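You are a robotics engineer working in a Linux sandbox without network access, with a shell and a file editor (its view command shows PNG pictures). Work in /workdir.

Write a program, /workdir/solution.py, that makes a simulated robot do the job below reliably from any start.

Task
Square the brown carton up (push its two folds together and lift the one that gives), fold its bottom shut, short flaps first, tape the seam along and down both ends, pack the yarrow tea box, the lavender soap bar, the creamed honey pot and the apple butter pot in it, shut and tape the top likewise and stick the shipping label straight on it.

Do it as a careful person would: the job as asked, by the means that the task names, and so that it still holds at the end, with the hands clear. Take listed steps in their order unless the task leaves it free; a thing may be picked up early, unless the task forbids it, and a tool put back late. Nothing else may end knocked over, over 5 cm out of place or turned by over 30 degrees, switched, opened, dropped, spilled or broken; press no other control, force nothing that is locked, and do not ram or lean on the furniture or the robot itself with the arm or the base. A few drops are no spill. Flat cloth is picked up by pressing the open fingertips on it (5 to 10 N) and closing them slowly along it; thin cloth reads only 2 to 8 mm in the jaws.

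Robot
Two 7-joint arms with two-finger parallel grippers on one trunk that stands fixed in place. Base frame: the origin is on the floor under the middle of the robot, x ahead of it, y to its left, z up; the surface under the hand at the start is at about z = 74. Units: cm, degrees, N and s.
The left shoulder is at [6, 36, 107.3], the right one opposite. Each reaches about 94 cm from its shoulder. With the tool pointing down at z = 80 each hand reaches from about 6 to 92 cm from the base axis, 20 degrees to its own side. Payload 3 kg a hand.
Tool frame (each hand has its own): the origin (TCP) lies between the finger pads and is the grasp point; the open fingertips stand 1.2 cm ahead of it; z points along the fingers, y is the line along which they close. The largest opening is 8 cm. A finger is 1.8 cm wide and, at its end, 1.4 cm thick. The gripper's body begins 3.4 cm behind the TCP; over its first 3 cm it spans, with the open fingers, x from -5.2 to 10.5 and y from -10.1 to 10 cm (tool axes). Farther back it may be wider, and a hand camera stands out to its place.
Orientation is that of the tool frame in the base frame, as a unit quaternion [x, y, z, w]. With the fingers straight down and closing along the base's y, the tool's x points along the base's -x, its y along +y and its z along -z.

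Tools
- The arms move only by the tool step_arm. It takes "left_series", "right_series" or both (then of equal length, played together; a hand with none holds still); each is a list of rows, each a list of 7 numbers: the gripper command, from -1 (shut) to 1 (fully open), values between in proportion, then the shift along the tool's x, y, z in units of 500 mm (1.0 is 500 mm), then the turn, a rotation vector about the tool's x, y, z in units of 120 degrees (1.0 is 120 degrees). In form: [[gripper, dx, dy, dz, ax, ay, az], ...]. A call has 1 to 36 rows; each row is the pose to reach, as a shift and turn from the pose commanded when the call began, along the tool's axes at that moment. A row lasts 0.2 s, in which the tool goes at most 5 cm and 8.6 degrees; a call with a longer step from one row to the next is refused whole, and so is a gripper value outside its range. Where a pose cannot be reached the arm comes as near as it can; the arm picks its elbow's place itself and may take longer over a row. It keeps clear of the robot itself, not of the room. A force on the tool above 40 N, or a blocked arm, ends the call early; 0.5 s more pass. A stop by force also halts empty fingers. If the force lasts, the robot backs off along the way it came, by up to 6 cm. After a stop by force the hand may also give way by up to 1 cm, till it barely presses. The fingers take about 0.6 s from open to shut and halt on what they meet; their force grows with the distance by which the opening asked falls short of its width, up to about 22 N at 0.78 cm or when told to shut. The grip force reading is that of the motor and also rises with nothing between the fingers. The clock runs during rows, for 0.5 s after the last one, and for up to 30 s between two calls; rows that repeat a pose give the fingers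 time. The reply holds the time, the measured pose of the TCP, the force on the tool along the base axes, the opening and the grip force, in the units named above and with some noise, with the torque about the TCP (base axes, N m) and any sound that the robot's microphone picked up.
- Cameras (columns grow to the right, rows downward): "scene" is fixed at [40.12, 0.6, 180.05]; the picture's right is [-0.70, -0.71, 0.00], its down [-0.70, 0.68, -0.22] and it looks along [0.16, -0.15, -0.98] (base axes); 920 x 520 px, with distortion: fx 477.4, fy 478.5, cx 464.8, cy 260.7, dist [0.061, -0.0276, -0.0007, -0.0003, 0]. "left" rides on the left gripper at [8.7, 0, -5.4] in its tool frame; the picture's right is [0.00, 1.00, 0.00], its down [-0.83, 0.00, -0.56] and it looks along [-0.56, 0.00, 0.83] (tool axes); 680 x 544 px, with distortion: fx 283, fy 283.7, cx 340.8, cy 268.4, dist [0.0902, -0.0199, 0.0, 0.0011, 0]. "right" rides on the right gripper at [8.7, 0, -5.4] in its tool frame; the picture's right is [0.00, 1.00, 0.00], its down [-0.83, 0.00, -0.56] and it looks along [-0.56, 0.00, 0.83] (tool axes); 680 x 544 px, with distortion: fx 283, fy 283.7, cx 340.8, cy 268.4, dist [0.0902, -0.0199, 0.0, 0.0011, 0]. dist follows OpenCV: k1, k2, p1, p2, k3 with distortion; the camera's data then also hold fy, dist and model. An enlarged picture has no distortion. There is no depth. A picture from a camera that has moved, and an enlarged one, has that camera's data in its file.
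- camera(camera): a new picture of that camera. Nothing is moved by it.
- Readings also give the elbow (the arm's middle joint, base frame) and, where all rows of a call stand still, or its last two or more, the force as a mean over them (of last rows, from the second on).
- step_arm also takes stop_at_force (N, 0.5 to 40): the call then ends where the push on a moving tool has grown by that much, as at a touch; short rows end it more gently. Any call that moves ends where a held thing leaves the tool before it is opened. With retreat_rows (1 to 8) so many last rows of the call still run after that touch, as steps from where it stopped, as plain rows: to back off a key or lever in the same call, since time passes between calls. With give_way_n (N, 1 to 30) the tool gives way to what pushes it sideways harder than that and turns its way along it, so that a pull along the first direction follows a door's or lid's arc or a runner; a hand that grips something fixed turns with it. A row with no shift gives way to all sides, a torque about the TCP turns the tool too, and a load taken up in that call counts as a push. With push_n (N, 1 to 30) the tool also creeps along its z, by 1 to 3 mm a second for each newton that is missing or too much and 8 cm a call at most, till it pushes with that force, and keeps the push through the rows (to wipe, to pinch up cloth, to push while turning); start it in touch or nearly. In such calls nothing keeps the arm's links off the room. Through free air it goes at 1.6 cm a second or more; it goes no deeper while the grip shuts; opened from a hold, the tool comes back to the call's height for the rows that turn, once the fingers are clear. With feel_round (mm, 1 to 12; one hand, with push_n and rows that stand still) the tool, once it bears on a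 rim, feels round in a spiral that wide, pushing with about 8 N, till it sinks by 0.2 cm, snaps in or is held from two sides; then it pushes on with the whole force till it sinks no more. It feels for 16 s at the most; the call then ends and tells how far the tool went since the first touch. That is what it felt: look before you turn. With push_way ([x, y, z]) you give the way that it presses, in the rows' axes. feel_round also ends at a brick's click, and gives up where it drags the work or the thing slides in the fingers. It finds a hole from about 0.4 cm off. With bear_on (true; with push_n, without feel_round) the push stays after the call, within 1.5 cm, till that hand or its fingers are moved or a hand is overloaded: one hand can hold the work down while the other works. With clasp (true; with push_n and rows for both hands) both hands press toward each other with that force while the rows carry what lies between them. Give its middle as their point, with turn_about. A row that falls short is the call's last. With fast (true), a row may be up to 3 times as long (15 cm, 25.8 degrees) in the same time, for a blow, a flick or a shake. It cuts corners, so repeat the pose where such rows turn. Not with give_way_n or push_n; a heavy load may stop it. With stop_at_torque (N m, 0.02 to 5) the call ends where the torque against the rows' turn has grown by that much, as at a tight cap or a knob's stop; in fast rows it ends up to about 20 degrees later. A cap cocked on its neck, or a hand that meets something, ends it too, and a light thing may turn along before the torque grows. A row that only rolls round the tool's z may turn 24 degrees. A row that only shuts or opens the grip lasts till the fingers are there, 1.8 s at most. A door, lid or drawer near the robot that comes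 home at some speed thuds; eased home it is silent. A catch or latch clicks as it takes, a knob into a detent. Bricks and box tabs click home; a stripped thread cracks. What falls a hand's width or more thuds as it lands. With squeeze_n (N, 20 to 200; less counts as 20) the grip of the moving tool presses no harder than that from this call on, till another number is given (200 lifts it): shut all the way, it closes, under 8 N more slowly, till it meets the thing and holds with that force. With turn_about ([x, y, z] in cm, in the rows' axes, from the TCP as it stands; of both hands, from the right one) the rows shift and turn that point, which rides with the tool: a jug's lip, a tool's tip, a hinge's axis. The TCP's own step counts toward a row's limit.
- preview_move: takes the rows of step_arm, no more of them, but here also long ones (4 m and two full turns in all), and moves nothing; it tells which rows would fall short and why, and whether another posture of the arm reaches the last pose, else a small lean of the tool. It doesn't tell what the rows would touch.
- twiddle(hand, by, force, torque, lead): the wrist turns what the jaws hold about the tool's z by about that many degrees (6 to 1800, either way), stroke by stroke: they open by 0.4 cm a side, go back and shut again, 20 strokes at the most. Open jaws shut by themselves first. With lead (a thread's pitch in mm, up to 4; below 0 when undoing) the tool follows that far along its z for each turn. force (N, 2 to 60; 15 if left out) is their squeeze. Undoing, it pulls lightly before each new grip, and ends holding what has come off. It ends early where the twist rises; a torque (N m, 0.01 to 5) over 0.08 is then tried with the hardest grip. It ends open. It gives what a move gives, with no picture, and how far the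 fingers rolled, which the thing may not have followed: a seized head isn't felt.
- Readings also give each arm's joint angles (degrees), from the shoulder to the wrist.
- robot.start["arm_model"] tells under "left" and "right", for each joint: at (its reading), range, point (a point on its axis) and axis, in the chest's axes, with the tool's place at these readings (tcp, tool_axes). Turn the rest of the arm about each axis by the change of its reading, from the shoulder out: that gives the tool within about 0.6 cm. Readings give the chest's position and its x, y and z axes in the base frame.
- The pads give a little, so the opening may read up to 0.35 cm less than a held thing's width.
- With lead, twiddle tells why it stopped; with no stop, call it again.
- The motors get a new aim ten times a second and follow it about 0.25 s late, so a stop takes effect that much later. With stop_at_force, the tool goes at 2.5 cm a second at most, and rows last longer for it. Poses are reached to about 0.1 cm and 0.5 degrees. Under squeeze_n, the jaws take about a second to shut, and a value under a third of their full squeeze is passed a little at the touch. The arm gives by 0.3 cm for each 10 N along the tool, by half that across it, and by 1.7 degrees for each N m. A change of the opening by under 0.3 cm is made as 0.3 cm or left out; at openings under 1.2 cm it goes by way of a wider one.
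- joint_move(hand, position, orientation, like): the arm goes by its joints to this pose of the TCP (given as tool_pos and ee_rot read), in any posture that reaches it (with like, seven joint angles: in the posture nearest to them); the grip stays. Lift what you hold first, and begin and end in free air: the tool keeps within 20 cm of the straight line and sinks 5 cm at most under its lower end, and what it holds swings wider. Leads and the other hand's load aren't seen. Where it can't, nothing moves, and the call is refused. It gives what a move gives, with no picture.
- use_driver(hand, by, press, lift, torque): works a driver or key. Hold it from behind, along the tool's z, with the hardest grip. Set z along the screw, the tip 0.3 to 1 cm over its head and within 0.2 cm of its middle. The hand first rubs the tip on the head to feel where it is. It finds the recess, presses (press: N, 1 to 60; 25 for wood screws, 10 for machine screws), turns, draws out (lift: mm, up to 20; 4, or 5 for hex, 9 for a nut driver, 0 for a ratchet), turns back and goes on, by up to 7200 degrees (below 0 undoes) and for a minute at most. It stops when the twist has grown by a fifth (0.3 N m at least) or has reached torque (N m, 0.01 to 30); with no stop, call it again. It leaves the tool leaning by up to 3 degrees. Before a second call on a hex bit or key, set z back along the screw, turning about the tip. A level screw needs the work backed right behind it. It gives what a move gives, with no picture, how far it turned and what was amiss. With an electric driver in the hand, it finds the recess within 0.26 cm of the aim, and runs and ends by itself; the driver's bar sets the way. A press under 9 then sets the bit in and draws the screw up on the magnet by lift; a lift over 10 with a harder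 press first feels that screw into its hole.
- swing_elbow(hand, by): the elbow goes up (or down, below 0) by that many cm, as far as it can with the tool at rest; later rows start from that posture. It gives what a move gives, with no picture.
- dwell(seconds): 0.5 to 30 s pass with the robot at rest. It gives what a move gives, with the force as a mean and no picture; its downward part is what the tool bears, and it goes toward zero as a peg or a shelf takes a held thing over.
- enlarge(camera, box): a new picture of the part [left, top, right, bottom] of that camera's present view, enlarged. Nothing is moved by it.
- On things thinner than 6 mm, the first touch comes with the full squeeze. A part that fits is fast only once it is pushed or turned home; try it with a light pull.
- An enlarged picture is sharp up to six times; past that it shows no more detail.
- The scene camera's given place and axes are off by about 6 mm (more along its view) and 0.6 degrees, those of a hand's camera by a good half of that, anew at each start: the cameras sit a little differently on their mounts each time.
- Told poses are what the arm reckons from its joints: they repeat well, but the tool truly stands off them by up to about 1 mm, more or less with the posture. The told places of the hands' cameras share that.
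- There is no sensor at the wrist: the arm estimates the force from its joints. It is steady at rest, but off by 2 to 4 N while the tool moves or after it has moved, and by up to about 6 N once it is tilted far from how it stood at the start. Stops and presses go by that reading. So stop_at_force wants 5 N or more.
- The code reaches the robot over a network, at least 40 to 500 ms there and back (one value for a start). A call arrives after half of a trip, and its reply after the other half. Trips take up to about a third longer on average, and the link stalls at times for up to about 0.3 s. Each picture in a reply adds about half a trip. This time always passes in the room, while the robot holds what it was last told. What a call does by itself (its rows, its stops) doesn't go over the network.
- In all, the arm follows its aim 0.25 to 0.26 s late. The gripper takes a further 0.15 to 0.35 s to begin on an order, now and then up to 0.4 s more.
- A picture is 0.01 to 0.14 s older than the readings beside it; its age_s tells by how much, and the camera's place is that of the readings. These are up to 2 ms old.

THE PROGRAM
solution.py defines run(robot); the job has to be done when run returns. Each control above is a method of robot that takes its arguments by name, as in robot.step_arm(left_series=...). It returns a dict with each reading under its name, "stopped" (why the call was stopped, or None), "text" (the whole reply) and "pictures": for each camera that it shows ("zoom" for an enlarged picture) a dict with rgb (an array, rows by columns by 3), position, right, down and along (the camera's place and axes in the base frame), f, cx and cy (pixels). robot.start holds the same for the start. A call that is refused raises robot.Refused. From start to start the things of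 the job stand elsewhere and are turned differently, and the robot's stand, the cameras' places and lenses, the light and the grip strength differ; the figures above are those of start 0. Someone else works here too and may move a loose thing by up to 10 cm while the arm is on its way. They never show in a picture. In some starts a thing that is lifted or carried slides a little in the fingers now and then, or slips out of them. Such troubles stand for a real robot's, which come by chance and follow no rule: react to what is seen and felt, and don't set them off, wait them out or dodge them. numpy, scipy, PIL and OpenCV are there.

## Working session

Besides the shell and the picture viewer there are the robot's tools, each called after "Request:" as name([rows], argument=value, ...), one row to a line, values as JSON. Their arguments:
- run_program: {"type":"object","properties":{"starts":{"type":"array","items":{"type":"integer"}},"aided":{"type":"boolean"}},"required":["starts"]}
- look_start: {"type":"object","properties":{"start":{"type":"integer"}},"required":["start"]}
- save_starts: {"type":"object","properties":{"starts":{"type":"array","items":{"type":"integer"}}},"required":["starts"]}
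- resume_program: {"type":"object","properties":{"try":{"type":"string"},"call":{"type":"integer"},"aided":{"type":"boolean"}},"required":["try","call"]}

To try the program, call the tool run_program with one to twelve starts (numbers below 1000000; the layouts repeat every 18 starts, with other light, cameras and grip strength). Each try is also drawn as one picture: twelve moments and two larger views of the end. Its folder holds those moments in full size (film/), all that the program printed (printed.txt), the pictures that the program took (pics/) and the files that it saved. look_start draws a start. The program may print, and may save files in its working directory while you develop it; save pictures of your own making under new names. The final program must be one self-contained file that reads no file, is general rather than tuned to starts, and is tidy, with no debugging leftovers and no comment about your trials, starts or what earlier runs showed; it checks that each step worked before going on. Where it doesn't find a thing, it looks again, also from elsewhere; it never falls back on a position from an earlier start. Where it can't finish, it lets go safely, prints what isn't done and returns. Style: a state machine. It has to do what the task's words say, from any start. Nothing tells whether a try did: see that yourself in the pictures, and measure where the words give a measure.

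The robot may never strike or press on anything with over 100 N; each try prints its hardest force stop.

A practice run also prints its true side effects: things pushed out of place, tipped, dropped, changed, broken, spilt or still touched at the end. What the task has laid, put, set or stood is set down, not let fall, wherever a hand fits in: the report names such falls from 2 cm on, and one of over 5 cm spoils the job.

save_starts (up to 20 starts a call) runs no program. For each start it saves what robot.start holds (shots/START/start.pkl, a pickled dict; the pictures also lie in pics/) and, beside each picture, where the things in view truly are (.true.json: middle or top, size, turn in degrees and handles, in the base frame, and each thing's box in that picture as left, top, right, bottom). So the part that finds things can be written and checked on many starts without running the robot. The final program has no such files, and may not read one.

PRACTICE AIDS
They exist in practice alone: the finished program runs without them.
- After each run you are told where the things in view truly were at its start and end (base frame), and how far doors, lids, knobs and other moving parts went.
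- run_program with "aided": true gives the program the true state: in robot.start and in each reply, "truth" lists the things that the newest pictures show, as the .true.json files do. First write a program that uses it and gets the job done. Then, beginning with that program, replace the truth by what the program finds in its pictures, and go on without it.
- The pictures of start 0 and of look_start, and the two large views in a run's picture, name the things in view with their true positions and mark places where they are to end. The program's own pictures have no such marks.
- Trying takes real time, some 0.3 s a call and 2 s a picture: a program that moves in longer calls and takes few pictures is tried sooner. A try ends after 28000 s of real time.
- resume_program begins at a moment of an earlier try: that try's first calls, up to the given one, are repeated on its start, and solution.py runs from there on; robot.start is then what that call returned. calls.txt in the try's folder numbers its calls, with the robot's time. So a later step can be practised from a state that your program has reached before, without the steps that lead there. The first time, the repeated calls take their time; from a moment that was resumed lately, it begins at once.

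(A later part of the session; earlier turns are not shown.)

```bash
cd /workdir; cat src/6_job.py; cat dev/wrap.py
```

```text
# -------------------------------------------------------------------------------------------- the job

TRIES = 4
WORK_RADIUS = 23.0
SURVEY_POSES = [{LEFT: ((64, 16, 112), 0, 22), RIGHT: ((64, -52, 112), 0, 22)},
                {LEFT: ((64, 2, 110), -85, 10), RIGHT: ((64, -32, 110), 85, 10)},
                {LEFT: ((52, 24, 118), -30, 15), RIGHT: ((52, -40, 118), 30, 15)}]
FLAPS_UP = dict(right=0, far=0, left=0, near=0)
LONG_SPREAD = dict(right=-70, left=-70)
SHORT_SHUT = dict(far=89, near=89)
LONG_AJAR = dict(right=45, left=45)
ALL_SHUT = dict(right=90, far=90, left=90, near=90)


def cheapest(options, plan_for, enough=3):
    """Of the first few options that can be planned, the one with the cheapest plan, and that plan."""
    plans, troubles = [], [Trouble("there is no place for the move")]
    for option in options:
        try:
            plans.append((option, plan_for(option)))
        except Trouble as trouble:
            troubles.append(trouble)
        if len(plans) == enough:
            break
    if not plans:
        raise max(troubles[::-1], key=lambda trouble: isinstance(trouble, Blocked) and trouble.name in KINDS)
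    return min(plans, key=lambda entry: entry[1].cost)


def grasp_yaws(good):
    """The yaws at which the left hand can take the good."""
    return [yaw for yaw in (range(-210, 91, 30) if good.kind.round else wrap(good.yaw, 180) + np.array([-180, 0, 180])) if -240 < yaw < 110]


def jaws_for(good):
    return good.kind.size[1] + 1.8


class Job:
    """The states are the methods from `survey` on. Each one does a step and looks at the result; `next_state` then
    tells from what was seen which step is due, so a step that did not work is done again."""

    def __init__(self, robot):
        self.robot, self.things = robot, {}
        self.rig = Rig(robot, self.things)
        self.mounts = {hand: np.zeros(6) for hand in HANDS}
        self.flat_site = self.fold_site = self.tape_site = None
        self.packed, self.taped, self.label = {}, [], None
        self.in_way, self.pressed, self.finished = None, False, False
        self.tries, self.attempt = Counter(), 0

    @property
    def carton(self):
        return self.things[CARTON]

    def run(self):
        state = self.survey
        while not self.finished:
            step = state.__name__, len(self.packed), len(self.taped)
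            self.attempt, self.tries[step] = self.tries[step], self.tries[step] + 1
            if self.attempt >= TRIES + 4 * (state in (self.make_room, self.recover, self.search)):
                return self.give_up()
            try:
                state = state() or self.next_state()
            except Trouble as trouble:
                print(f"{state.__name__}: {trouble}")
                state = self.state_after(trouble, state)
        return None

    def next_state(self):
        carton, to_pack = self.carton, self.taped and len(self.packed) < len(KINDS)
        if carton.stance == LYING:
            if carton.corner < 10 and not carton.is_near(self.flat_site, 2.5, 5):
                return self.lay_out
            if self.goods_near(self.fold_site, self.tape_site):
                return self.make_room
            return self.open_up if carton.corner < 10 else self.square if carton.corner < 82 else self.stand
        if carton.stance in self.taped:
            return self.turn if carton.stance == INVERTED else self.finish if self.pressed else self.press if self.label else self.stick
        if min(carton.left, carton.right) > 25 and not to_pack:
            return self.tape if min(carton.left, carton.right) > 37 and carton.is_near(self.tape_site, 4, 8) else self.fold_long
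        if min(carton.far, carton.near) > 82 and not to_pack:
            return self.fold_long
        if max(carton.left, carton.right) > -45 or not carton.is_near(self.fold_site, 4, 10):
            return self.spread
        return self.pack if to_pack else self.fold_short

    def state_after(self, trouble, state):
        if state in (self.survey, self.search):
            return state
        if isinstance(trouble, Blocked) and trouble.name in KINDS:
            self.in_way = trouble.name
            return self.make_room
        return self.next_state() if isinstance(trouble, Moved) else self.search if isinstance(trouble, Lost) else self.recover

    # ---- looking

    def views(self):
        balls = np.vstack([part for hand in HANDS for part in self.rig.balls(hand)])
        return [View(self.robot.camera(camera=hand)["pictures"][hand], hand, self.mounts[hand], balls) for hand in HANDS]

    def views_all_round(self):
        views = []
        self.rig.grip(dict.fromkeys(HANDS, OPEN))
        for poses in SURVEY_POSES[:2 + (self.attempt > 0)]:
            self.rig.bring({hand: self.rig.natural(hand, Pose(np.array(place, float), leaning(-heading(yaw), lean)))
                            for hand, (place, yaw, lean) in poses.items()})
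            views += self.views()
        return views

    def look(self, *names):
        """Finds the named things anew, and any loose thing that has left its place in sight."""
        views = self.views()
        for name in [*names, *(name for name in (GUN, *KINDS) if name in self.things and name not in names)]:
            thing, others = self.things[name], shapes_of(self.things, [name])
            if name in names or (is_in_sight(thing, views, others) and not is_there(thing, views, others, 0.5)):
                seen = locate(thing, views, others)
                if seen and (name in names or not seen.is_near(thing, 1.5, 10)):
                    self.things[name] = seen
                elif name in names:
                    raise Lost(f"the {name} is not in sight")
        return views

    def approach(self, plan, openings, *names):
        """Brings the hands to the start of a move, and looks from there whether the plan still holds."""
        before = dict(self.things)
        self.rig.grip(openings)
        self.rig.begin(plan)
        self.look(*names)
        for name, thing in self.things.items():
            if not thing.is_near(before[name], 2, 8):
                raise Moved(f"the {name} has moved")

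    # ---- planning

    def goods_near(self, *sites):
        return [name for name in KINDS if name in self.things and any(self.crowds(self.things[name], site) for site in sites)]

    @staticmethod
    def crowds(good, site):
        return np.linalg.norm((good.edges()[0] - site.place)[:, :2], axis=1).min() < WORK_RADIUS

    def met_by(self, name, way):
        """The names of the things that this one would come up against on its way."""
        return [other for other, thing in self.things.items() if other not in (name, BENCH)
                and min(where.gap_to(thing) for where in way) < min(0.8, self.things[name].gap_to(thing) - 0.2)]

    def site_cost(self, *moves):
        """What it costs the arms to make the moves, each with its carton, and to clear the goods away for them."""
        met = {name for carton, legs in moves for name in self.met_by(CARTON, [carton]) + self.rig.in_way(legs, OPEN, [CARTON])}
        if met - set(KINDS):
            return np.inf
        try:
            return 4 * len(met) + sum(self.rig.plan(legs, OPEN, [CARTON, *KINDS], carton).cost for carton, legs in moves)
        except Trouble:
            return np.inf

    def choose_sites(self):
        """Picks where on the bench the carton is opened, where its short flaps are folded and where it is taped."""
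        def best(sites, cost):
            costs = [cost(site) for site in sites]
            if min(costs) == np.inf:
                raise Trouble("the bench has no room for the carton")
            return sites[np.argmin(costs)]

        def flat_cost(flat):
            gaping = replace(flat, corner=17)
            return (self.site_cost((flat, push_folds(flat, 0)), (gaping, square_up(gaping, gaping.put(gaping.at(6, 0, 0)), 0)))
                    + 0.1 * np.linalg.norm(flat.place - self.carton.place))

        def fold_cost(site):
            spread, good = replace(site, **LONG_SPREAD), Good(site.x, site.y, 0, HONEY)
            return (self.site_cost((spread, fold_short_flaps(spread, 0)), (spread, spread_long_flaps(site, site)),
                                   (replace(spread, stance=UPRIGHT), carry(good, good, site.yaw - 270, site.yaw - 270, 20)[3]))
                    + 3 * len(self.goods_near(site)))

        def tape_cost(site):
            shut, (reach, lift, _, _) = replace(site, **ALL_SHUT), fetch_gun(self.things[GUN])
            try:
                gun_cost = self.rig.plan([*reach, *lift, *tape_seam(shut).values()], OPEN, [CARTON, GUN, *KINDS], shut).cost
            except Trouble:
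                return np.inf
            return (gun_cost + self.site_cost((shut, turn_over(shut, shut)), (replace(site, **LONG_SPREAD), fold_long_flaps(site, site, 0)))
                    + 3 * len(self.goods_near(site, self.fold_site)) + 0.1 * np.linalg.norm(site.place - self.fold_site.place))

        xs = max(self.things[BENCH].x + 12, 48) + np.array([0, 4, 8])
        self.flat_site = best([Carton(x + 1, y, -90) for x, y in product(xs, range(-34, -9, 3))], flat_cost)
        self.fold_site = best([Carton(x, y, yaw, INVERTED, 90) for x, y, yaw in product(xs, range(-29, -12, 4), (60, 52))], fold_cost)
        self.tape_site = best([Carton(x, y, 20, INVERTED, 90) for x, y in product(xs, range(-29, -12, 4))], tape_cost)

    def at_site(self, site, **changes):
        return self.carton.put(site.place, **{"yaw": site.yaw, **changes})

    # ---- moves that several states share

    def work(self, move, goals, opening=OPEN):
        """Makes a two-handed move on the carton, to the best of the goals, and looks at what came of it."""
        def plan_for(index):
            goal = goals()[index]
            for name in self.met_by(CARTON, [goal] + (self.carton.way_to(goal, 4, 12) if goal.stance == self.carton.stance else [])):
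                raise Blocked(name)
            return self.rig.plan(move(self.carton, goal), opening, [CARTON])

        index, plan = cheapest(range(len(goals())), plan_for, 1)
        self.approach(plan, dict.fromkeys(HANDS, opening), CARTON)
        goal = goals()[index]
        self.rig.perform(*move(self.carton, goal))
        self.rig.trail, self.things[CARTON] = [], goal
        self.look(CARTON)

    def take(self, hand, reach, width, **options):
        """Goes down round a thing, feeling for a touch, and grips it."""
        self.rig.perform(*reach[:-1])
        if self.rig.feel(reach[-1], 14):
            raise Trouble("the fingers came down on something")
        self.rig.grip({hand: SHUT}, **options)
        if abs(self.rig.width(hand) - width) > 0.6:
            raise Trouble("the fingers missed their hold")

    def check_hold(self, hand, width):
        if self.rig.width(hand) < width - 1.0:
            self.rig.trail, self.rig.load[hand] = [], ()
            raise Lost("a thing has slipped out of the fingers")

    def set_down(self, hand, lower, opening, leave):
        """Lowers a thing until it bears on what is under it, and only then lets go."""
        self.rig.perform(*lower[:-1])
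        self.rig.feel(lower[-1], 10)
        if self.rig.aim[hand].p[2] > lower[-1].poses[hand][-1].p[2] + 1.2:
            raise Trouble("the thing does not go down into its place")
        self.rig.grip({hand: opening})
        self.rig.trail, self.rig.load[hand] = [], ()
        self.rig.perform(*leave)

    def plan_carry(self, name, goal, yaw, goal_yaw, height):
        good = self.things[name]
        reach, lift, lower, leave = carry(good, goal, yaw, goal_yaw, height)
        self.rig.check(reach + lift, jaws_for(good), [name])
        return self.rig.plan(reach + lift + lower + leave, jaws_for(good), [name] + [CARTON] * (goal.foot > TABLE))

    def carry_good(self, name, goal_for, yaw, goal_yaw, height):
        """Takes the good, sees how it sits in the fingers, and sets it down at its goal. Gives where it is then expected."""
        good, width = self.things[name], KINDS[name].size[1]
        reach, lift, lower, _ = carry(good, goal_for(), yaw, goal_yaw, height)
        self.take(LEFT, reach, width, squeeze_n=20)
        try:
            self.rig.perform(*lift)
        finally:
            self.check_hold(LEFT, width)
        planned, shift = goal_for(), self.rig.aim[LEFT].p - lower[-1].poses[LEFT][-1].p
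        self.things[name] = nominal = HeldGood(*(planned.place + shift)[:2], planned.yaw, name, planned.foot + shift[2] - 0.15)
        views = self.look(*[CARTON] * (planned.foot > TABLE))
        self.things[name] = good
        held, goal = locate(nominal, views, [], (3, 3), 10) or nominal, goal_for()
        aim = goal.put(goal.place + nominal.place - held.place, yaw=goal.yaw + nominal.yaw - held.yaw, foot=goal.foot + nominal.foot - held.foot)
        _, _, lower, leave = carry(good, aim, yaw, goal_yaw, height)
        try:
            self.set_down(LEFT, lower, jaws_for(good), leave)
        finally:
            self.check_hold(LEFT, width)
        self.things[name] = goal

    def free_places(self, good):
        """Places on the bench that are clear of the work and of the other things, the handiest first."""
        bench, places = self.things[BENCH], []
        for x, y in product(np.arange(bench.x + 7, 74, 2.5), np.arange(-10, bench.y - 6, 2.5)):
            place = good.put((x, y))
            gaps = [place.gap_to(thing) - 3 * (name == FEEDER) for name, thing in self.things.items() if name not in (good.name, BENCH)]
            if min(gaps) > 2.5 and not place.is_near(good, 4, 90) and not any(self.crowds(place, site) for site in (self.fold_site, self.tape_site)):
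                places.append((0.15 * np.linalg.norm(place.place - good.place) - min(*gaps, 5), place))
        return [place for _, place in sorted(places, key=lambda entry: entry[0])]

    def plan_take(self, good):
        """A plan to take the good if it stood there."""
        return cheapest(grasp_yaws(good), lambda yaw: self.rig.plan(
            carry(good, good, yaw, yaw, 9)[0], jaws_for(good), [good.name]), 1)[1]

    def slide_free(self, name):
        """Slides a good that the hand cannot take to where it can."""
        good = self.things[name]

        def plan_for(option):
            goal, hand, roll, yaw = option
            return self.rig.plan(slide(good, goal, hand, yaw, roll), OPEN if roll else SHUT, [name])

        def options():
            for far, bearing in product((4, 7, 10, 14, 18), (180, 160, 200, 135, 225, 90, 270)):
                goal = good.put(good.place + far * heading(bearing))
                if goal.x > self.things[BENCH].x + 6 and goal.y < self.things[BENCH].y - 6 and not self.met_by(name, good.way_to(goal)):
                    try:
                        self.plan_take(goal.toward(good, 1.5 / far))
                    except Trouble:
                        continue
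                    yield from ((goal, LEFT, 0, yaw) for yaw in range(-180, 91, 30))
                    yield from ((goal, RIGHT, roll, yaw) for roll, yaw in ((12, 110), (-12, -70)))

        (goal, hand, roll, yaw), plan = cheapest(options(), plan_for)
        self.approach(plan, {hand: OPEN if roll else SHUT}, name)
        self.rig.perform(*slide(self.things[name], goal, hand, yaw, roll))
        self.rig.trail, self.things[name] = [], goal
        self.rig.grip({hand: OPEN})
        self.look(name)

    def can_take(self, name):
        """Whether the hand gets at the good, or would once another good is out of its way."""
        try:
            return bool(self.plan_take(self.things[name]))
        except Trouble as trouble:
            if isinstance(trouble, Blocked) and trouble.name in KINDS:
                raise
            return False

    # ---- states

    def survey(self):
        self.things.update(survey(self.views_all_round(), self.mounts))
        for name in (BENCH, CARTON, GUN, FEEDER, *KINDS):
            if name not in self.things:
                raise Lost(f"the {name} is not in sight")
        self.choose_sites()

    def lay_out(self):
        self.work(drag_flat, lambda: [self.flat_site], 5.2)

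    def make_room(self):
        name, self.in_way = self.in_way or self.goods_near(self.fold_site, self.tape_site)[0], None
        if not self.can_take(name):
            return self.slide_free(name)
        good = self.things[name]
        options = ((goal, yaw) for goal in self.free_places(good)[:30] for yaw in grasp_yaws(good))
        (goal, yaw), plan = cheapest(options, lambda option: self.plan_carry(name, option[0], option[1], option[1], 9), 6)
        self.approach(plan, {LEFT: jaws_for(good)}, name)
        self.carry_good(name, lambda: goal, yaw, yaw, 9)
        self.look(name)
        return None

    def open_up(self):
        self.work(lambda carton, _: push_folds(carton, 0.15 * self.attempt), lambda: [replace(self.carton, corner=17)], 5.2)

    def square(self):
        shifts = (11, 8, 5, 2) if self.carton.corner < 45 else (0,)
        self.work(lambda carton, goal: square_up(carton, goal, 10 + 8 * self.attempt),
                  lambda: [self.carton.put(self.carton.at(shift, 0, 0), corner=92) for shift in shifts], 6)

    def stand(self):
        self.work(stand_up, lambda: [replace(self.fold_site, yaw=yaw) for yaw in (72, 80, 90)], 6)

    def spread(self):
        self.work(spread_long_flaps, lambda: [self.at_site(self.fold_site, **LONG_SPREAD)])

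    def fold_short(self):
        self.work(lambda carton, _: fold_short_flaps(carton, 8 + 8 * self.attempt), lambda: [replace(self.carton, corner=90, **SHORT_SHUT)])

    def fold_long(self):
        self.work(lambda carton, goal: fold_long_flaps(carton, goal, 18 + 4 * self.attempt), lambda: [self.at_site(self.tape_site, **LONG_AJAR)])

    def tape(self):
        reach, lift, lower, leave = fetch_gun(self.things[GUN])
        self.rig.check(reach + lift, 4.4, [GUN])
        plan = self.rig.plan([*reach, *lift, *tape_seam(self.carton).values(), *lower], OPEN, [GUN, CARTON])
        self.approach(plan, {LEFT: OPEN, RIGHT: 4.4}, GUN, CARTON)
        gun = self.things[GUN]
        reach, lift, lower, leave = fetch_gun(gun)
        self.take(RIGHT, reach, 2.2, squeeze_n=20)
        try:
            self.rig.perform(*lift)
            self.rig.grip({RIGHT: SHUT}, squeeze_n=200)
            self.rig.load[RIGHT] = (GUN_BALLS,)
            del self.things[GUN]
            self.rig.perform(tape_seam(self.carton)["hover"])
            self.look(CARTON)
            self.rig.sounds, legs = "", list(tape_seam(self.carton).values())
            self.rig.perform(*legs[1:8])
            self.rig.grip({LEFT: 4})
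            self.rig.perform(*legs[8:])
            self.rig.grip({LEFT: OPEN})
            self.things[CARTON] = replace(self.carton, **ALL_SHUT)
            self.set_down(RIGHT, lower, 4.4, leave)
        finally:
            self.things[GUN] = gun
            self.check_hold(RIGHT, 2.2)
        self.rig.rest()
        self.look(CARTON, GUN)
        if min(self.carton.left, self.carton.right) > 80:
            self.taped.append(self.carton.stance)

    def turn(self):
        self.work(turn_over, lambda: [self.at_site(self.tape_site, stance=UPRIGHT, yaw=yaw, **FLAPS_UP) for yaw in (20, 12)])

    def place_for(self, name):
        kind, carton = KINDS[name], self.carton
        foot = self.packed[kind.rests_on].top if kind.rests_on else TABLE + CARD
        return Good(*carton.at(0, kind.aside, 0)[:2], carton.yaw + 90, name, foot)

    def pack(self):
        name = list(KINDS)[len(self.packed)]
        if not self.can_take(name):
            return self.slide_free(name)
        goal_yaw = self.carton.yaw - 270
        yaw, plan = cheapest(grasp_yaws(self.things[name]), lambda yaw: self.plan_carry(name, self.place_for(name), yaw, goal_yaw, 23), 12)
        self.approach(plan, {LEFT: jaws_for(self.things[name])}, name)
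        self.carry_good(name, lambda: self.place_for(name), yaw, goal_yaw, 23)
        self.look(name)
        self.packed[name] = self.things.pop(name)
        return None

    def stick(self):
        (reach, peel), (lay, leave) = peel_label(self.things[FEEDER]), lay_label(self.carton)
        self.approach(self.rig.plan(reach + peel + lay + leave, 2.7, [FEEDER, CARTON]), {LEFT: 2.7}, FEEDER)
        reach, peel = peel_label(self.things[FEEDER])
        self.rig.perform(*reach)
        self.rig.grip({LEFT: SHUT}, squeeze_n=200)
        self.rig.perform(*peel)
        self.look(CARTON)
        lay, leave = lay_label(self.carton)
        self.rig.perform(*lay)
        self.rig.grip({LEFT: 1.0})
        self.rig.trail = []
        self.rig.perform(*leave)
        self.label = Label(*self.carton.at(0, LABEL_ASIDE, 0)[:2], self.carton.yaw, self.carton.rim + CARD + 0.05)

    def press(self):
        self.rig.grip({LEFT: OPEN})
        self.rig.begin(self.rig.plan(press_label(self.label), SHUT, [CARTON]))
        self.label = locate(self.label, self.look(CARTON), [], (5, 5)) or self.label
        self.rig.grip({LEFT: SHUT})
        self.rig.perform(*press_label(self.label))
        self.pressed = True

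    def finish(self):
        self.rig.grip(dict.fromkeys(HANDS, OPEN))
        self.rig.rest()
        self.finished = True

    def recover(self):
        """After a move that was cut short: goes back, and looks at the carton again."""
        self.rig.back_out()
        self.rig.load = dict.fromkeys(HANDS, ())
        self.rig.grip(dict.fromkeys(HANDS, OPEN))
        self.rig.rest()
        self.look(CARTON)

    def search(self):
        """Looks for all the loose things from several sides, near their last places and then all over the bench."""
        self.rig.back_out()
        views = self.views_all_round()
        for name in [name for name in (CARTON, GUN, *KINDS) if name in self.things]:
            others = shapes_of(self.things, [name])
            seen = locate(self.things[name], views, others) or (name != CARTON and search_bench(name, self.things[BENCH], views, others))
            if not seen:
                raise Lost(f"the {name} is not in sight")
            self.things[name] = seen

    def give_up(self):
        print("gave up")


def run(robot):
    Job(robot).run()
import sys,time,pickle,os,json; sys.path.insert(0,'/workdir/dev')
import prog
from prog import *
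def true_carton(T,g):
    walls=[np.array(t['centre']) for n,t in T.items() if n=='brown carton' or (n.startswith('brown carton') and n.endswith('wall'))]
    flaps=[t for n,t in T.items() if n.endswith('flap')]
    if len(walls)+len(flaps)<3: return None
    def parts(c):
        B=c.blocks(); return np.array([b.centre for b in B[::3]]),np.array([b.centre-b.axes[:,1]*FLAP/2-b.axes[:,2]*CARD/2 for i,b in enumerate(B) if i%3])
    def mk(v): return replace(g,x=v[0],y=v[1],yaw=v[2],corner=v[3])
    def res(v):
        W,H=parts(mk(v)); near=lambda P,p:(P-p)[np.linalg.norm(P-p,axis=1).argmin()]
        return np.concatenate([near(W,w) for w in walls]+[near(H,np.array(f['pivot'])) for f in flaps]+[[.001*(v[3]-g.corner)]])
    corners=[g.corner]+([T[n]['now'] for n in('brown carton right wall',) if n in T] if g.stance==LYING else [])
    r=min((least_squares(res,[g.x+dx,g.y+dy,g.yaw,c]) for c in corners for dx,dy in((0,0),(6,0),(-6,0),(0,6),(0,-6))),key=lambda r:r.cost)
    if np.sqrt(2*r.cost/(len(walls)+len(flaps)))>.7: return None
    c=mk(r.x); H=parts(c)[1]
    if g.stance!=LYING:
        for f in flaps:
            i=np.linalg.norm(H-f['pivot'],axis=1).argmin()
            if i%2==0: c=replace(c,**{Carton.FLAPS[i//2]:f['now']})
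    return c
def true_thing(n,T,g):
    if n==CARTON: return true_carton(T,g)
    t=T.get({GUN:'red tape gun',FEEDER:'shipping label'}.get(n,n))
    if t is None: return None
    y=t['yaw']+90*(n==FEEDER)
    if n in KINDS: return replace(g,x=t['centre'][0],y=t['centre'][1],yaw=g.yaw if KINDS[n].round else g.yaw+wrap(y-g.yaw,180),foot=t['foot_top_z'][0])
    return replace(g,x=t['centre'][0],y=t['centre'][1],yaw=y)
def short(t):
    if t is None: return '-'
    return ' '.join(f'{getattr(t,n):.{1 if n in("x","y","yaw","foot") else 0}f}' for n in tuple(t.FITTED)+(('foot',) if type(t) is Good else ()))
class Spy:
    def __init__(s,robot,log): s.r=robot; s.log=log; s.n=0; s.start=robot.start; s.Refused=robot.Refused; s.pics=[]; s.T={}; s.t=0
    def __getattr__(s,name):
        f=getattr(s.r,name)
        def g(**k):
            s.n+=1; r=f(**k); s.t=r.get('t',s.t)
            if name=='camera':
                s.pics.append((k['camera'],dict(r['pictures'][k['camera']]))); s.T.update({t['name']:t for t in r.get('truth',[])})
            else:
                F=' '.join(f"{h[0]}F{np.round(r[h+'_ft_force']).astype(int).tolist()} w{r[h+'_width']:.2f}" for h in HANDS)
                heard=' '.join(l for l in r['text'].splitlines() if 'heard' in l)
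                s.log(f"    #{s.n} t{s.t:.0f} {name} {''.join(h[0]+str(len(k.get(h+'_series',[]))) for h in HANDS if h+'_series' in k)}{k.get('hand','')} {F} {r['stopped'] or ''} {heard}"+(' REACH' if 'out of reach' in r['text'] else ''))
            return r
        return g
KEEP=('things','mounts','flat_site','fold_site','tape_site','packed','taped','label','in_way','pressed')
class Dev(Job):
    HELP=False
    def views(s):
        s.robot.pics=[]; s.robot.T={}; v=Job.views(s); s.nl+=1
        pics=[(h,{**p,'rgb':cv2.imencode('.png',p['rgb'])[1]}) for h,p in s.robot.pics]
        s.rec=dict(pics=pics,T=dict(s.robot.T),balls=np.vstack([p for h in HANDS for p in s.rig.balls(h)]),things=dict(s.things),mounts={h:m.copy() for h,m in s.mounts.items()},state=s.now,call=s.robot.n)
        pickle.dump(s.rec,open(f'look_{s.nl:03d}.pkl','wb')); return v
    def look(s,*names):
        before=dict(s.things); t0=time.time(); lost=None; v=None
        try: v=Job.look(s,*names)
        except Lost as e: lost=e
        for n in s.things:
            if n in names or s.things[n]!=before[n]:
                tr=true_thing(n,s.robot.T,before[n]); seen=s.things[n]
                bad=tr is not None and (lost is not None or not seen.is_near(tr,.7,3) or any(abs(getattr(seen,a)-getattr(tr,a))>6 for a in seen.FITTED[3:]))
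                s.log(f"  look {s.nl} {n[:6]} seen {short(seen)} | true {short(tr)} | {time.time()-t0:.0f}s"+(' LOST' if lost else '')+(' BAD' if bad else ''))
                if bad and s.HELP: s.things[n]=tr; lost=None
        if lost: raise lost
        return v or []
    def approach(s,plan,*a):
        s.log(f'  plan c{plan.clearance:.1f} m{plan.margin:.0f}'); return Job.approach(s,plan,*a)
def run(robot,HELP=False,resume=None,stop_at=None):
    f=open('log.txt','w')
    def log(x): f.write(x+'\n'); f.flush()
    spy=Spy(robot,log); j=Dev(spy) if not resume else None
    if resume:
        st=pickle.load(open(resume,'rb')); spy.start={**st['start'],**st['reading']}; j=Dev(spy); spy.n=st['n']
        j.things.update(st['things'])
        for k in KEEP[1:]: setattr(j,k,st[k])
        j.rig.aim,j.rig.opening=st['aim'],st['opening']
    j.log=log; j.nl=0; j.HELP=HELP; j.now=''; t0=time.time()
    def wrap_state(name):
        fn=getattr(j,name)
        def g():
            j.now=name; log(f'{name} call {spy.n} t{spy.t:.0f} real {time.time()-t0:.0f}')
            if stop_at and stop_at(name,j): j.finished=True; return g
            keep=lambda d:{k:v for k,v in d.items() if k not in('pictures','truth')}
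            pickle.dump({**{k:getattr(j,k) for k in KEEP},'start':keep(spy.start),'reading':keep(j.rig.reading),'aim':j.rig.aim,'opening':j.rig.opening,'n':spy.n},open(f'state_{spy.n}.pkl','wb'))
            if name=='survey' and resume: return None
            try: return fn()
            except Trouble as e: log(f'  !! {type(e).__name__}: {e}'); raise
        g.__name__=name; setattr(j,name,g)
    for name in 'survey lay_out make_room open_up square stand spread fold_short fold_long tape turn pack stick press finish recover search'.split(): wrap_state(name)
    j.run(); log(f'end call {spy.n} t{spy.t:.0f} real {time.time()-t0:.0f}')
```

```bash
cd /workdir; grep -v '^    #' runs/052_start0/log.txt; cat runs/052_start0/printed.txt
```

```text
survey call 0 t0 real 0
lay_out call 8 t13 real 80
  plan c8.0 m15
  look 3 carton seen 56.8 -22.1 -96.1 2 | true 56.9 -22.1 -96.3 3 | 9s
  look 4 carton seen 57.9 -27.9 -90.4 2 | true 58.0 -27.9 -90.6 3 | 9s
open_up call 17 t65 real 152
  plan c11.9 m43
  look 5 carton seen 57.9 -27.9 -90.4 2 | true 58.0 -27.9 -90.5 3 | 8s
  look 6 carton seen 57.8 -27.6 -90.2 13 | true 58.0 -27.7 -90.4 13 | 8s
square call 25 t98 real 216
  plan c6.6 m39
  look 7 carton seen 57.9 -27.7 -90.3 13 | true 58.0 -27.7 -90.4 13 | 7s
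  look 8 carton seen 57.8 -30.6 -90.0 94 | true 57.9 -30.6 -90.2 94 | 7s
stand call 36 t150 real 279
  plan c7.8 m23
  look 9 carton seen 57.8 -30.6 -90.0 94 | true 57.9 -30.6 -90.2 94 | 5s LOST BAD
  look 10 carton seen 52.9 -29.1 70.9 90 -2 0 -1 1 | true 53.0 -29.1 71.6 91 0 -0 0 0 | 11s
spread call 46 t185 real 337
  plan c5.2 m28
  look 11 carton seen 53.0 -29.0 71.8 90 -1 0 0 -1 | true 53.0 -29.1 71.6 91 0 -0 0 0 | 16s
  look 12 carton seen 53.1 -28.9 69.1 90 -72 0 -71 -1 | true 53.1 -28.9 69.0 90 -73 -0 -72 0 | 15s
fold_short call 59 t233 real 438
  plan c4.9 m24
  look 13 carton seen 53.1 -28.9 69.1 90 -69 0 -68 0 | true 53.1 -29.0 69.0 90 -73 -0 -72 0 | 15s
  look 14 carton seen 53.0 -29.0 69.6 90 -69 94 -71 90 | true 53.1 -29.0 69.3 90 -73 93 -72 90 | 15s
fold_long call 68 t282 real 543
  plan c1.6 m28
  look 15 carton seen 53.0 -29.0 69.7 90 -73 91 -71 87 | true 53.1 -29.0 69.3 90 -73 93 -72 90 | 16s
  !! Trouble: the arm stopped: stopped in row 34 (left hand): the force on the tool passed its limit at 56 N (the readings are from after the stop); the commanded pose is now the measured one
recover call 74 t320 real 606
  look 16 carton seen 52.8 -29.1 68.5 88 -35 94 -31 91 | true 52.9 -29.1 68.3 88 -35 93 -30 89 | 16s
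fold_long call 81 t338 real 651
  plan c1.4 m43
  look 17 carton seen 52.8 -29.1 68.7 88 -35 91 -30 85 | true 52.8 -29.1 68.5 88 -35 93 -30 89 | 15s
  look 18 carton seen 51.9 -29.3 20.1 88 39 106 40 86 | true 52.0 -29.3 19.9 88 41 93 42 90 | 12s BAD
tape call 91 t401 real 779
  plan c3.4 m17
  look 19 tape g seen 60.7 -69.4 10.7 | true 60.4 -69.6 10.0 | 11s
  look 19 carton seen 51.9 -29.4 20.2 88 40 92 41 91 | true 51.9 -29.4 19.9 88 41 93 42 90 | 11s
  look 20 carton seen 51.9 -29.3 20.2 88 41 93 42 91 | true 51.9 -29.4 19.9 88 41 93 42 90 | 12s
  look 21 carton seen 52.0 -29.4 20.6 88 82 101 84 95 | true 52.1 -29.3 20.7 88 90 93 90 90 | 12s LOST BAD
  look 21 tape g seen 60.7 -69.4 10.7 | true 60.4 -69.4 11.0 | 12s
turn call 123 t531 real 1036
  plan c8.3 m8
  look 22 carton seen 53.3 -29.9 32.6 89 86 -8 87 -76 | true 52.1 -29.3 20.7 88 90 93 90 90 | 10s BAD
  look 23 carton seen 53.0 -29.0 19.5 92 1 -0 -0 0 | true 53.0 -28.9 19.8 92 1 0 0 -0 | 12s
spread call 134 t582 real 1130
  plan c4.8 m35
  look 24 carton seen 52.9 -28.8 19.9 92 -0 0 1 0 | true 53.0 -28.9 19.8 92 1 0 0 -0 | 12s
  look 25 carton seen 52.7 -28.9 51.1 92 -72 0 -71 -0 | true 52.8 -29.0 50.7 92 -72 0 -70 -0 | 14s
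pack call 145 t628 real 1203
  plan c4.1 m30
  look 26 yarrow seen 64.1 -1.0 55.9 74.0 | true 64.2 -1.1 56.0 74.0 | 5s
  look 27 carton seen 52.8 -29.0 50.8 93 -72 1 -76 0 | true 52.8 -29.0 50.7 92 -72 0 -70 -0 | 15s
  look 28 yarrow seen 50.3 -26.8 140.3 74.3 | true 50.4 -26.9 140.0 74.4 | 4s
pack call 166 t696 real 1317
  plan c3.9 m34
  look 29 lavend seen 62.1 12.0 -71.3 74.0 | true 62.2 12.0 -72.0 74.0 | 5s
  look 30 carton seen 52.8 -29.0 50.8 93 -114 0 -72 0 | true 52.8 -29.0 50.7 92 -71 0 -70 -0 | 14s BAD
  look 31 lavend seen 49.9 -26.7 140.9 77.9 | true 50.0 -26.7 141.0 77.9 | 6s
pack call 184 t744 real 1409
  plan c2.7 m11
  look 32 creame seen 52.8 21.2 0.0 74.0 | true 52.8 21.2 0.0 74.0 | 6s
  look 33 carton seen 52.8 -29.1 50.9 92 -71 1 -83 0 | true 52.8 -29.0 50.7 92 -71 0 -70 -0 | 13s BAD
  look 34 creame seen 56.7 -32.1 140.7 74.3 | true 56.8 -32.2 140.7 74.3 | 5s LOST BAD
pack call 201 t787 real 1499
  plan c2.0 m26
  look 35 apple  seen 44.9 -3.5 -18.0 74.0 | true 45.0 -3.5 -18.0 74.0 | 5s
  look 36 carton seen 52.8 -29.0 50.9 92 -72 1 -85 -0 | true 52.8 -29.0 50.7 92 -72 0 -70 -0 | 13s BAD
  look 37 apple  seen 56.3 -31.8 158.7 78.4 | true 56.4 -31.8 140.7 78.4 | 6s BAD
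fold_short call 219 t831 real 1587
  plan c5.0 m15
  look 38 carton seen 52.8 -29.0 50.8 92 -69 -0 -67 0 | true 52.8 -29.0 50.7 92 -71 0 -70 -0 | 12s
  look 39 carton seen 52.7 -28.9 49.0 92 -69 91 -67 92 | true 52.8 -29.0 48.6 92 -71 90 -70 90 | 13s
fold_long call 229 t869 real 1671
  plan c1.4 m24
  look 40 carton seen 52.6 -28.9 49.0 92 -71 88 -70 92 | true 52.9 -28.9 48.6 92 -71 90 -70 90 | 12s
  look 41 carton seen 53.3 -29.0 20.3 93 43 89 44 85 | true 53.3 -29.0 20.4 92 42 90 43 90 | 11s
tape call 240 t928 real 1779
  plan c3.5 m14
  look 42 carton seen 53.2 -29.1 20.4 92 42 90 43 93 | true 53.3 -29.1 20.4 92 42 90 43 90 | 10s
  look 42 tape g seen 60.8 -69.2 11.4 | true 60.4 -69.4 11.0 | 10s
  look 43 carton seen 53.2 -29.1 20.3 92 42 90 43 93 | true 53.3 -29.1 20.4 92 42 90 43 90 | 12s
  look 44 carton seen 53.2 -29.1 20.3 92 82 103 83 91 | true 53.3 -29.1 20.2 92 90 90 90 90 | 12s BAD
  look 44 tape g seen 60.7 -69.2 11.3 | true 60.5 -69.4 12.0 | 12s
stick call 273 t1057 real 2082
  plan c11.2 m48
  look 45 label  seen 77.1 4.9 33.0 | true 77.0 5.0 33.0 | 5s
  look 46 carton seen 53.0 -29.4 20.3 90 67 94 75 96 | true 53.3 -29.0 20.2 92 90 90 90 90 | 9s BAD
press call 285 t1105 real 2153
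  look 47 carton seen 50.9 -23.4 20.3 91 107 86 78 102 | true 53.3 -29.1 20.4 92 90 90 90 90 | 10s BAD
finish call 299 t1141 real 2210
end call 302 t1150 real 2219
fold_long: the arm stopped: stopped in row 34 (left hand): the force on the tool passed its limit at 56 N (the readings are from after the stop); the commanded pose is now the measured one
```

View /workdir/runs/052_start0/film.png

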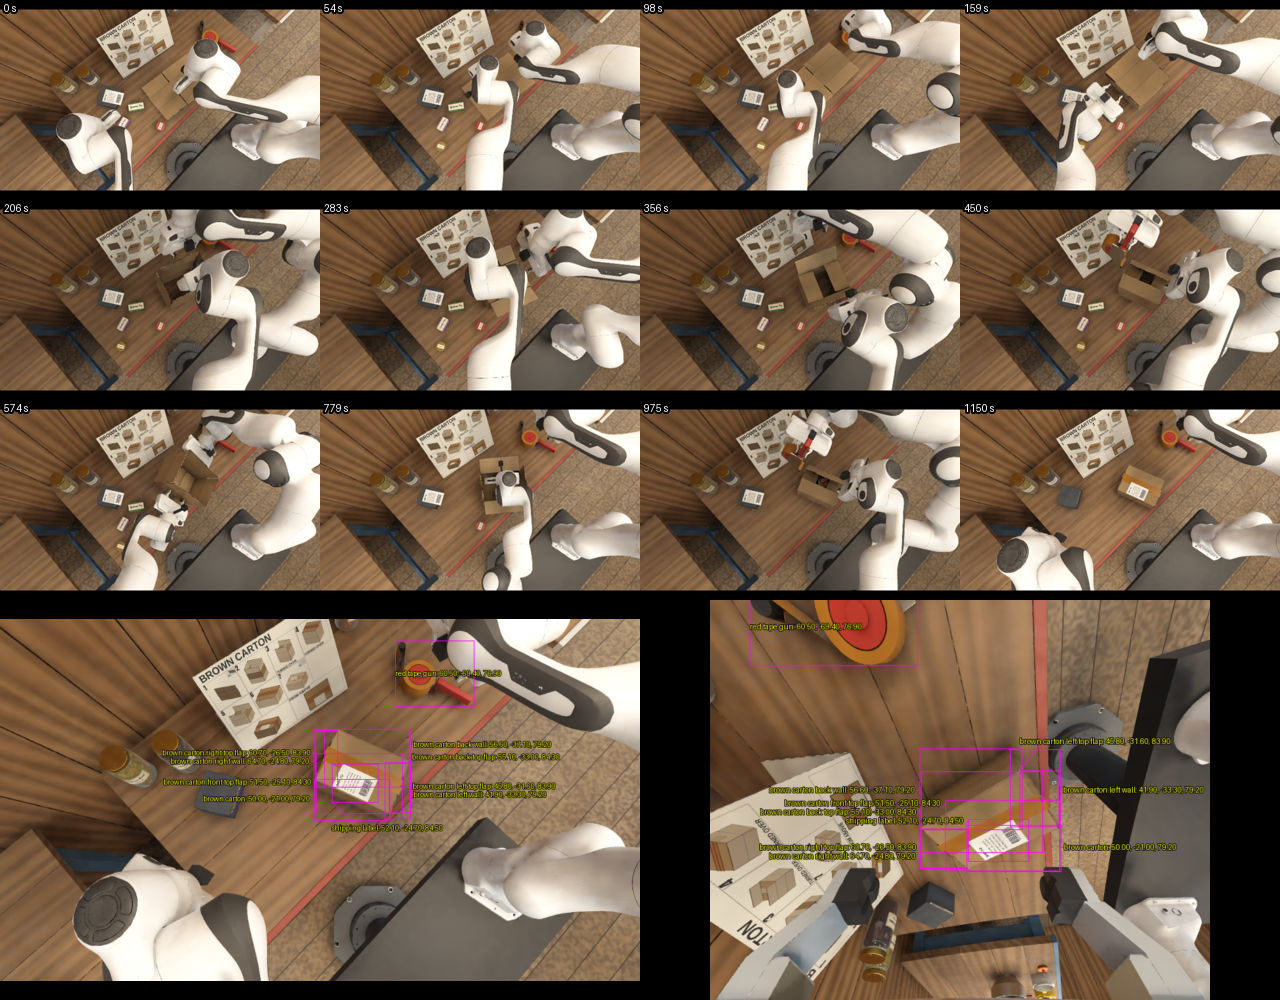

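```bash
cd /workdir; sed -n '/^fold_long call 68/,/^turn call/p' runs/052_start0/log.txt | cut -c1-200; nproc; free -g; ls -d runs/* | tail -25
```

```text
fold_long call 68 t282 real 543
  plan c1.6 m28
    #69 t295 joint_move left lF[0, -1, -1] w8.01 rF[1, -1, -1] w8.01  
    #70 t298 joint_move left lF[1, 0, 0] w8.01 rF[1, 2, 0] w8.01  
    #71 t301 joint_move right lF[1, 0, 1] w8.01 rF[1, 0, 0] w8.01  
  look 15 carton seen 53.0 -29.0 69.7 90 -73 91 -71 87 | true 53.1 -29.0 69.3 90 -73 93 -72 90 | 16s
    #74 t320 step_arm l36r36 lF[-1, 3, 0] w8.01 rF[2, -4, 0] w7.99 stopped in row 34 (left hand): the force on the tool passed its limit at 56 N (the readings are from after the stop); the commanded p
  !! Trouble: the arm stopped: stopped in row 34 (left hand): the force on the tool passed its limit at 56 N (the readings are from after the stop); the commanded pose is now the measured one
recover call 74 t320 real 606
    #75 t327 step_arm l31r31 lF[0, 1, 0] w8.01 rF[0, 0, 1] w8.01  
    #76 t330 joint_move left lF[0, 0, -1] w8.01 rF[2, 1, 1] w8.01  
    #77 t333 joint_move left lF[-1, 0, -2] w8.01 rF[1, 0, -1] w8.01  
    #78 t335 joint_move right lF[-1, 0, -2] w8.01 rF[3, 2, 2] w8.01  
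    #79 t338 joint_move right lF[0, 0, -1] w8.01 rF[2, 0, 2] w8.01  
  look 16 carton seen 52.8 -29.1 68.5 88 -35 94 -31 91 | true 52.9 -29.1 68.3 88 -35 93 -30 89 | 16s
fold_long call 81 t338 real 651
  plan c1.4 m43
    #82 t353 joint_move left lF[0, 0, 0] w8.01 rF[1, 0, -1] w8.01  
    #83 t356 joint_move right lF[0, 0, 0] w8.01 rF[1, -2, -1] w8.01  
  look 17 carton seen 52.8 -29.1 68.7 88 -35 91 -30 85 | true 52.8 -29.1 68.5 88 -35 93 -30 89 | 15s
    #86 t374 step_arm l36r36 lF[-1, 4, 3] w8.01 rF[3, -4, 4] w8.01  
    #87 t375 step_arm l4r4 lF[0, 3, 7] w8.01 rF[3, -3, 7] w7.99  
    #88 t398 dwell  lF[0, 2, 7] w8.01 rF[4, -3, 6] w7.99  
    #89 t401 step_arm l10r10 lF[0, 0, 0] w8.01 rF[1, 0, -1] w8.01  
  look 18 carton seen 51.9 -29.3 20.1 88 39 106 40 86 | true 52.0 -29.3 19.9 88 41 93 42 90 | 12s BAD
tape call 91 t401 real 779
  plan c3.4 m17
    #92 t412 step_arm r4 lF[0, 0, 0] w8.01 rF[1, 1, -1] w4.40  
    #93 t416 joint_move right lF[0, 0, 1] w8.01 rF[2, 1, 0] w4.40  
    #94 t419 joint_move left lF[0, -1, -1] w8.01 rF[1, 0, 2] w4.40  
    #95 t423 joint_move left lF[-1, 0, 0] w8.01 rF[-1, 1, 1] w4.40  
    #96 t426 joint_move left lF[-2, 0, 0] w8.01 rF[3, 0, 0] w4.40  
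  look 19 tape g seen 60.7 -69.4 10.7 | true 60.4 -69.6 10.0 | 11s
  look 19 carton seen 51.9 -29.4 20.2 88 40 92 41 91 | true 51.9 -29.4 19.9 88 41 93 42 90 | 11s
    #99 t434 step_arm r4 lF[-1, 0, 0] w8.01 rF[0, 0, 2] w4.40  
    #100 t437 step_arm r8 lF[-1, 0, 0] w8.01 rF[1, 0, 2] w4.40  
    #101 t439 step_arm r4 lF[-1, 0, 0] w8.01 rF[2, 0, 2] w2.21  
    #102 t443 step_arm r15 lF[-2, 0, -1] w8.01 rF[1, 1, -4] w2.19  
    #103 t445 step_arm r4 lF[-2, 0, -1] w8.01 rF[1, 1, -3] w2.19  
    #104 t450 step_arm l21r21 lF[-1, 1, 0] w8.01 rF[1, 0, -3] w2.19  
  look 20 carton seen 51.9 -29.3 20.2 88 41 93 42 91 | true 51.9 -29.4 19.9 88 41 93 42 90 | 12s
    #107 t466 step_arm l36r36 lF[-3, 1, 16] w7.85 rF[4, 3, -4] w2.24  heard: rip
    #108 t475 step_arm l36r36 lF[-1, -1, -3] w8.01 rF[3, 2, 5] w2.19  heard: rip, rip, rip, rip
    #109 t480 step_arm l20r20 lF[-1, -1, 1] w8.01 rF[2, 1, 4] w2.19  
    #110 t482 step_arm l4 lF[-1, -1, 2] w4.00 rF[3, 1, 3] w2.19  
    #111 t490 step_arm l36r36 lF[0, -1, 9] w4.01 rF[2, 2, 3] w2.19  heard: rip, rip, rip
    #112 t498 step_arm l36r36 lF[0, -1, 9] w4.01 rF[1, 0, -2] w2.19  heard: rip, rip, rip
    #113 t507 step_arm l36r36 lF[-1, -2, 1] w4.00 rF[-1, 1, -4] w2.19  heard: rip, snap
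    #114 t508 step_arm l2r2 lF[0, 0, 0] w4.00 rF[0, 1, -3] w2.19  
    #115 t510 step_arm l4 lF[0, 0, 0] w8.01 rF[0, 1, -4] w2.19  
    #116 t518 step_arm r32 lF[1, 0, 1] w8.01 rF[1, 0, -4] w2.19  
    #117 t521 step_arm r10 lF[1, 0, 1] w8.01 rF[0, 0, 2] w2.19  
    #118 t523 step_arm r4 lF[1, 0, 1] w8.01 rF[0, -1, 2] w4.40  
    #119 t525 step_arm r7 lF[1, -1, 1] w8.01 rF[0, 1, 2] w4.40  
    #120 t528 joint_move left lF[-1, 0, 0] w8.01 rF[3, 1, 0] w4.40  
    #121 t531 joint_move right lF[0, 0, -1] w8.01 rF[2, -1, 0] w4.40  
  look 21 carton seen 52.0 -29.4 20.6 88 82 101 84 95 | true 52.1 -29.3 20.7 88 90 93 90 90 | 12s LOST BAD
  look 21 tape g seen 60.7 -69.4 10.7 | true 60.4 -69.4 11.0 | 12s
turn call 123 t531 real 1036
2
               total        used        free      shared  buff/cache   available
Mem:               3           0           3           0           0           3
Swap:              0           0           0
runs/043_start11
runs/044_start11
runs/045_start11
runs/046_start11
runs/047_start11
runs/048_start11
runs/049_start18
runs/050_start19
runs/050_start20
runs/050_start21
runs/050_start22
runs/050_start23
runs/050_start24
runs/050_start25
runs/050_start26
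runs/050_start27
runs/050_start28
runs/050_start29
runs/050_start30
runs/051_start31
runs/051_start32
runs/051_start33
runs/051_start34
runs/051_start35
runs/052_start0
```

```bash
cd /workdir; for d in runs/049* runs/050* runs/051* runs/052*; do echo $d $(stat -c '%w %y' $d | cut -c12-19,48-56) $(ls -l --time-style=+%T $d/survey.pkl 2>/dev/null | awk '{print $6}'); done; head -20 runs/052_start0/calls.txt; ls runs/052_start0/pics | wc -l
```

```text
runs/049_start18 04:55:5304:56:18. 04:56:09
runs/050_start19 04:59:3905:00:03. 04:59:56
runs/050_start20 04:57:3404:57:59. 04:57:51
runs/050_start21 04:57:2804:57:55. 04:57:47
runs/050_start22 04:58:3604:59:09. 04:58:59
runs/050_start23 04:57:3704:58:03. 04:57:55
runs/050_start24 04:57:3904:58:05. 04:57:56
runs/050_start25 04:58:3704:59:05. 04:58:56
runs/050_start26 04:59:3705:00:02. 04:59:54
runs/050_start27 04:59:2804:59:55. 04:59:47
runs/050_start28 04:58:2804:58:57. 04:58:48
runs/050_start29 04:58:3604:59:09. 04:58:59
runs/050_start30 04:59:3905:00:02. 04:59:54
runs/051_start31 05:01:2205:01:40. 05:01:34
runs/051_start32 05:00:4205:01:04. 05:00:56
runs/051_start33 05:00:4405:01:06. 05:00:59
runs/051_start34 05:00:4505:01:08. 05:01:01
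runs/051_start35 05:00:4405:01:06. 05:00:58
runs/052_start0 05:50:5906:28:50.
1 2.5 s joint_move
2 5.5 s joint_move
3 6.0 s camera
4 7.0 s camera
5 10.2 s joint_move
6 12.8 s joint_move
7 13.2 s camera
8 14.0 s camera
9 46.3 s step_arm
10 48.5 s joint_move
11 51.2 s joint_move
12 54.1 s joint_move
13 54.5 s camera
14 55.2 s camera
15 65.4 s step_arm
16 65.8 s camera
17 66.5 s camera
18 74.2 s joint_move
19 76.4 s joint_move
20 77.0 s camera
194
```

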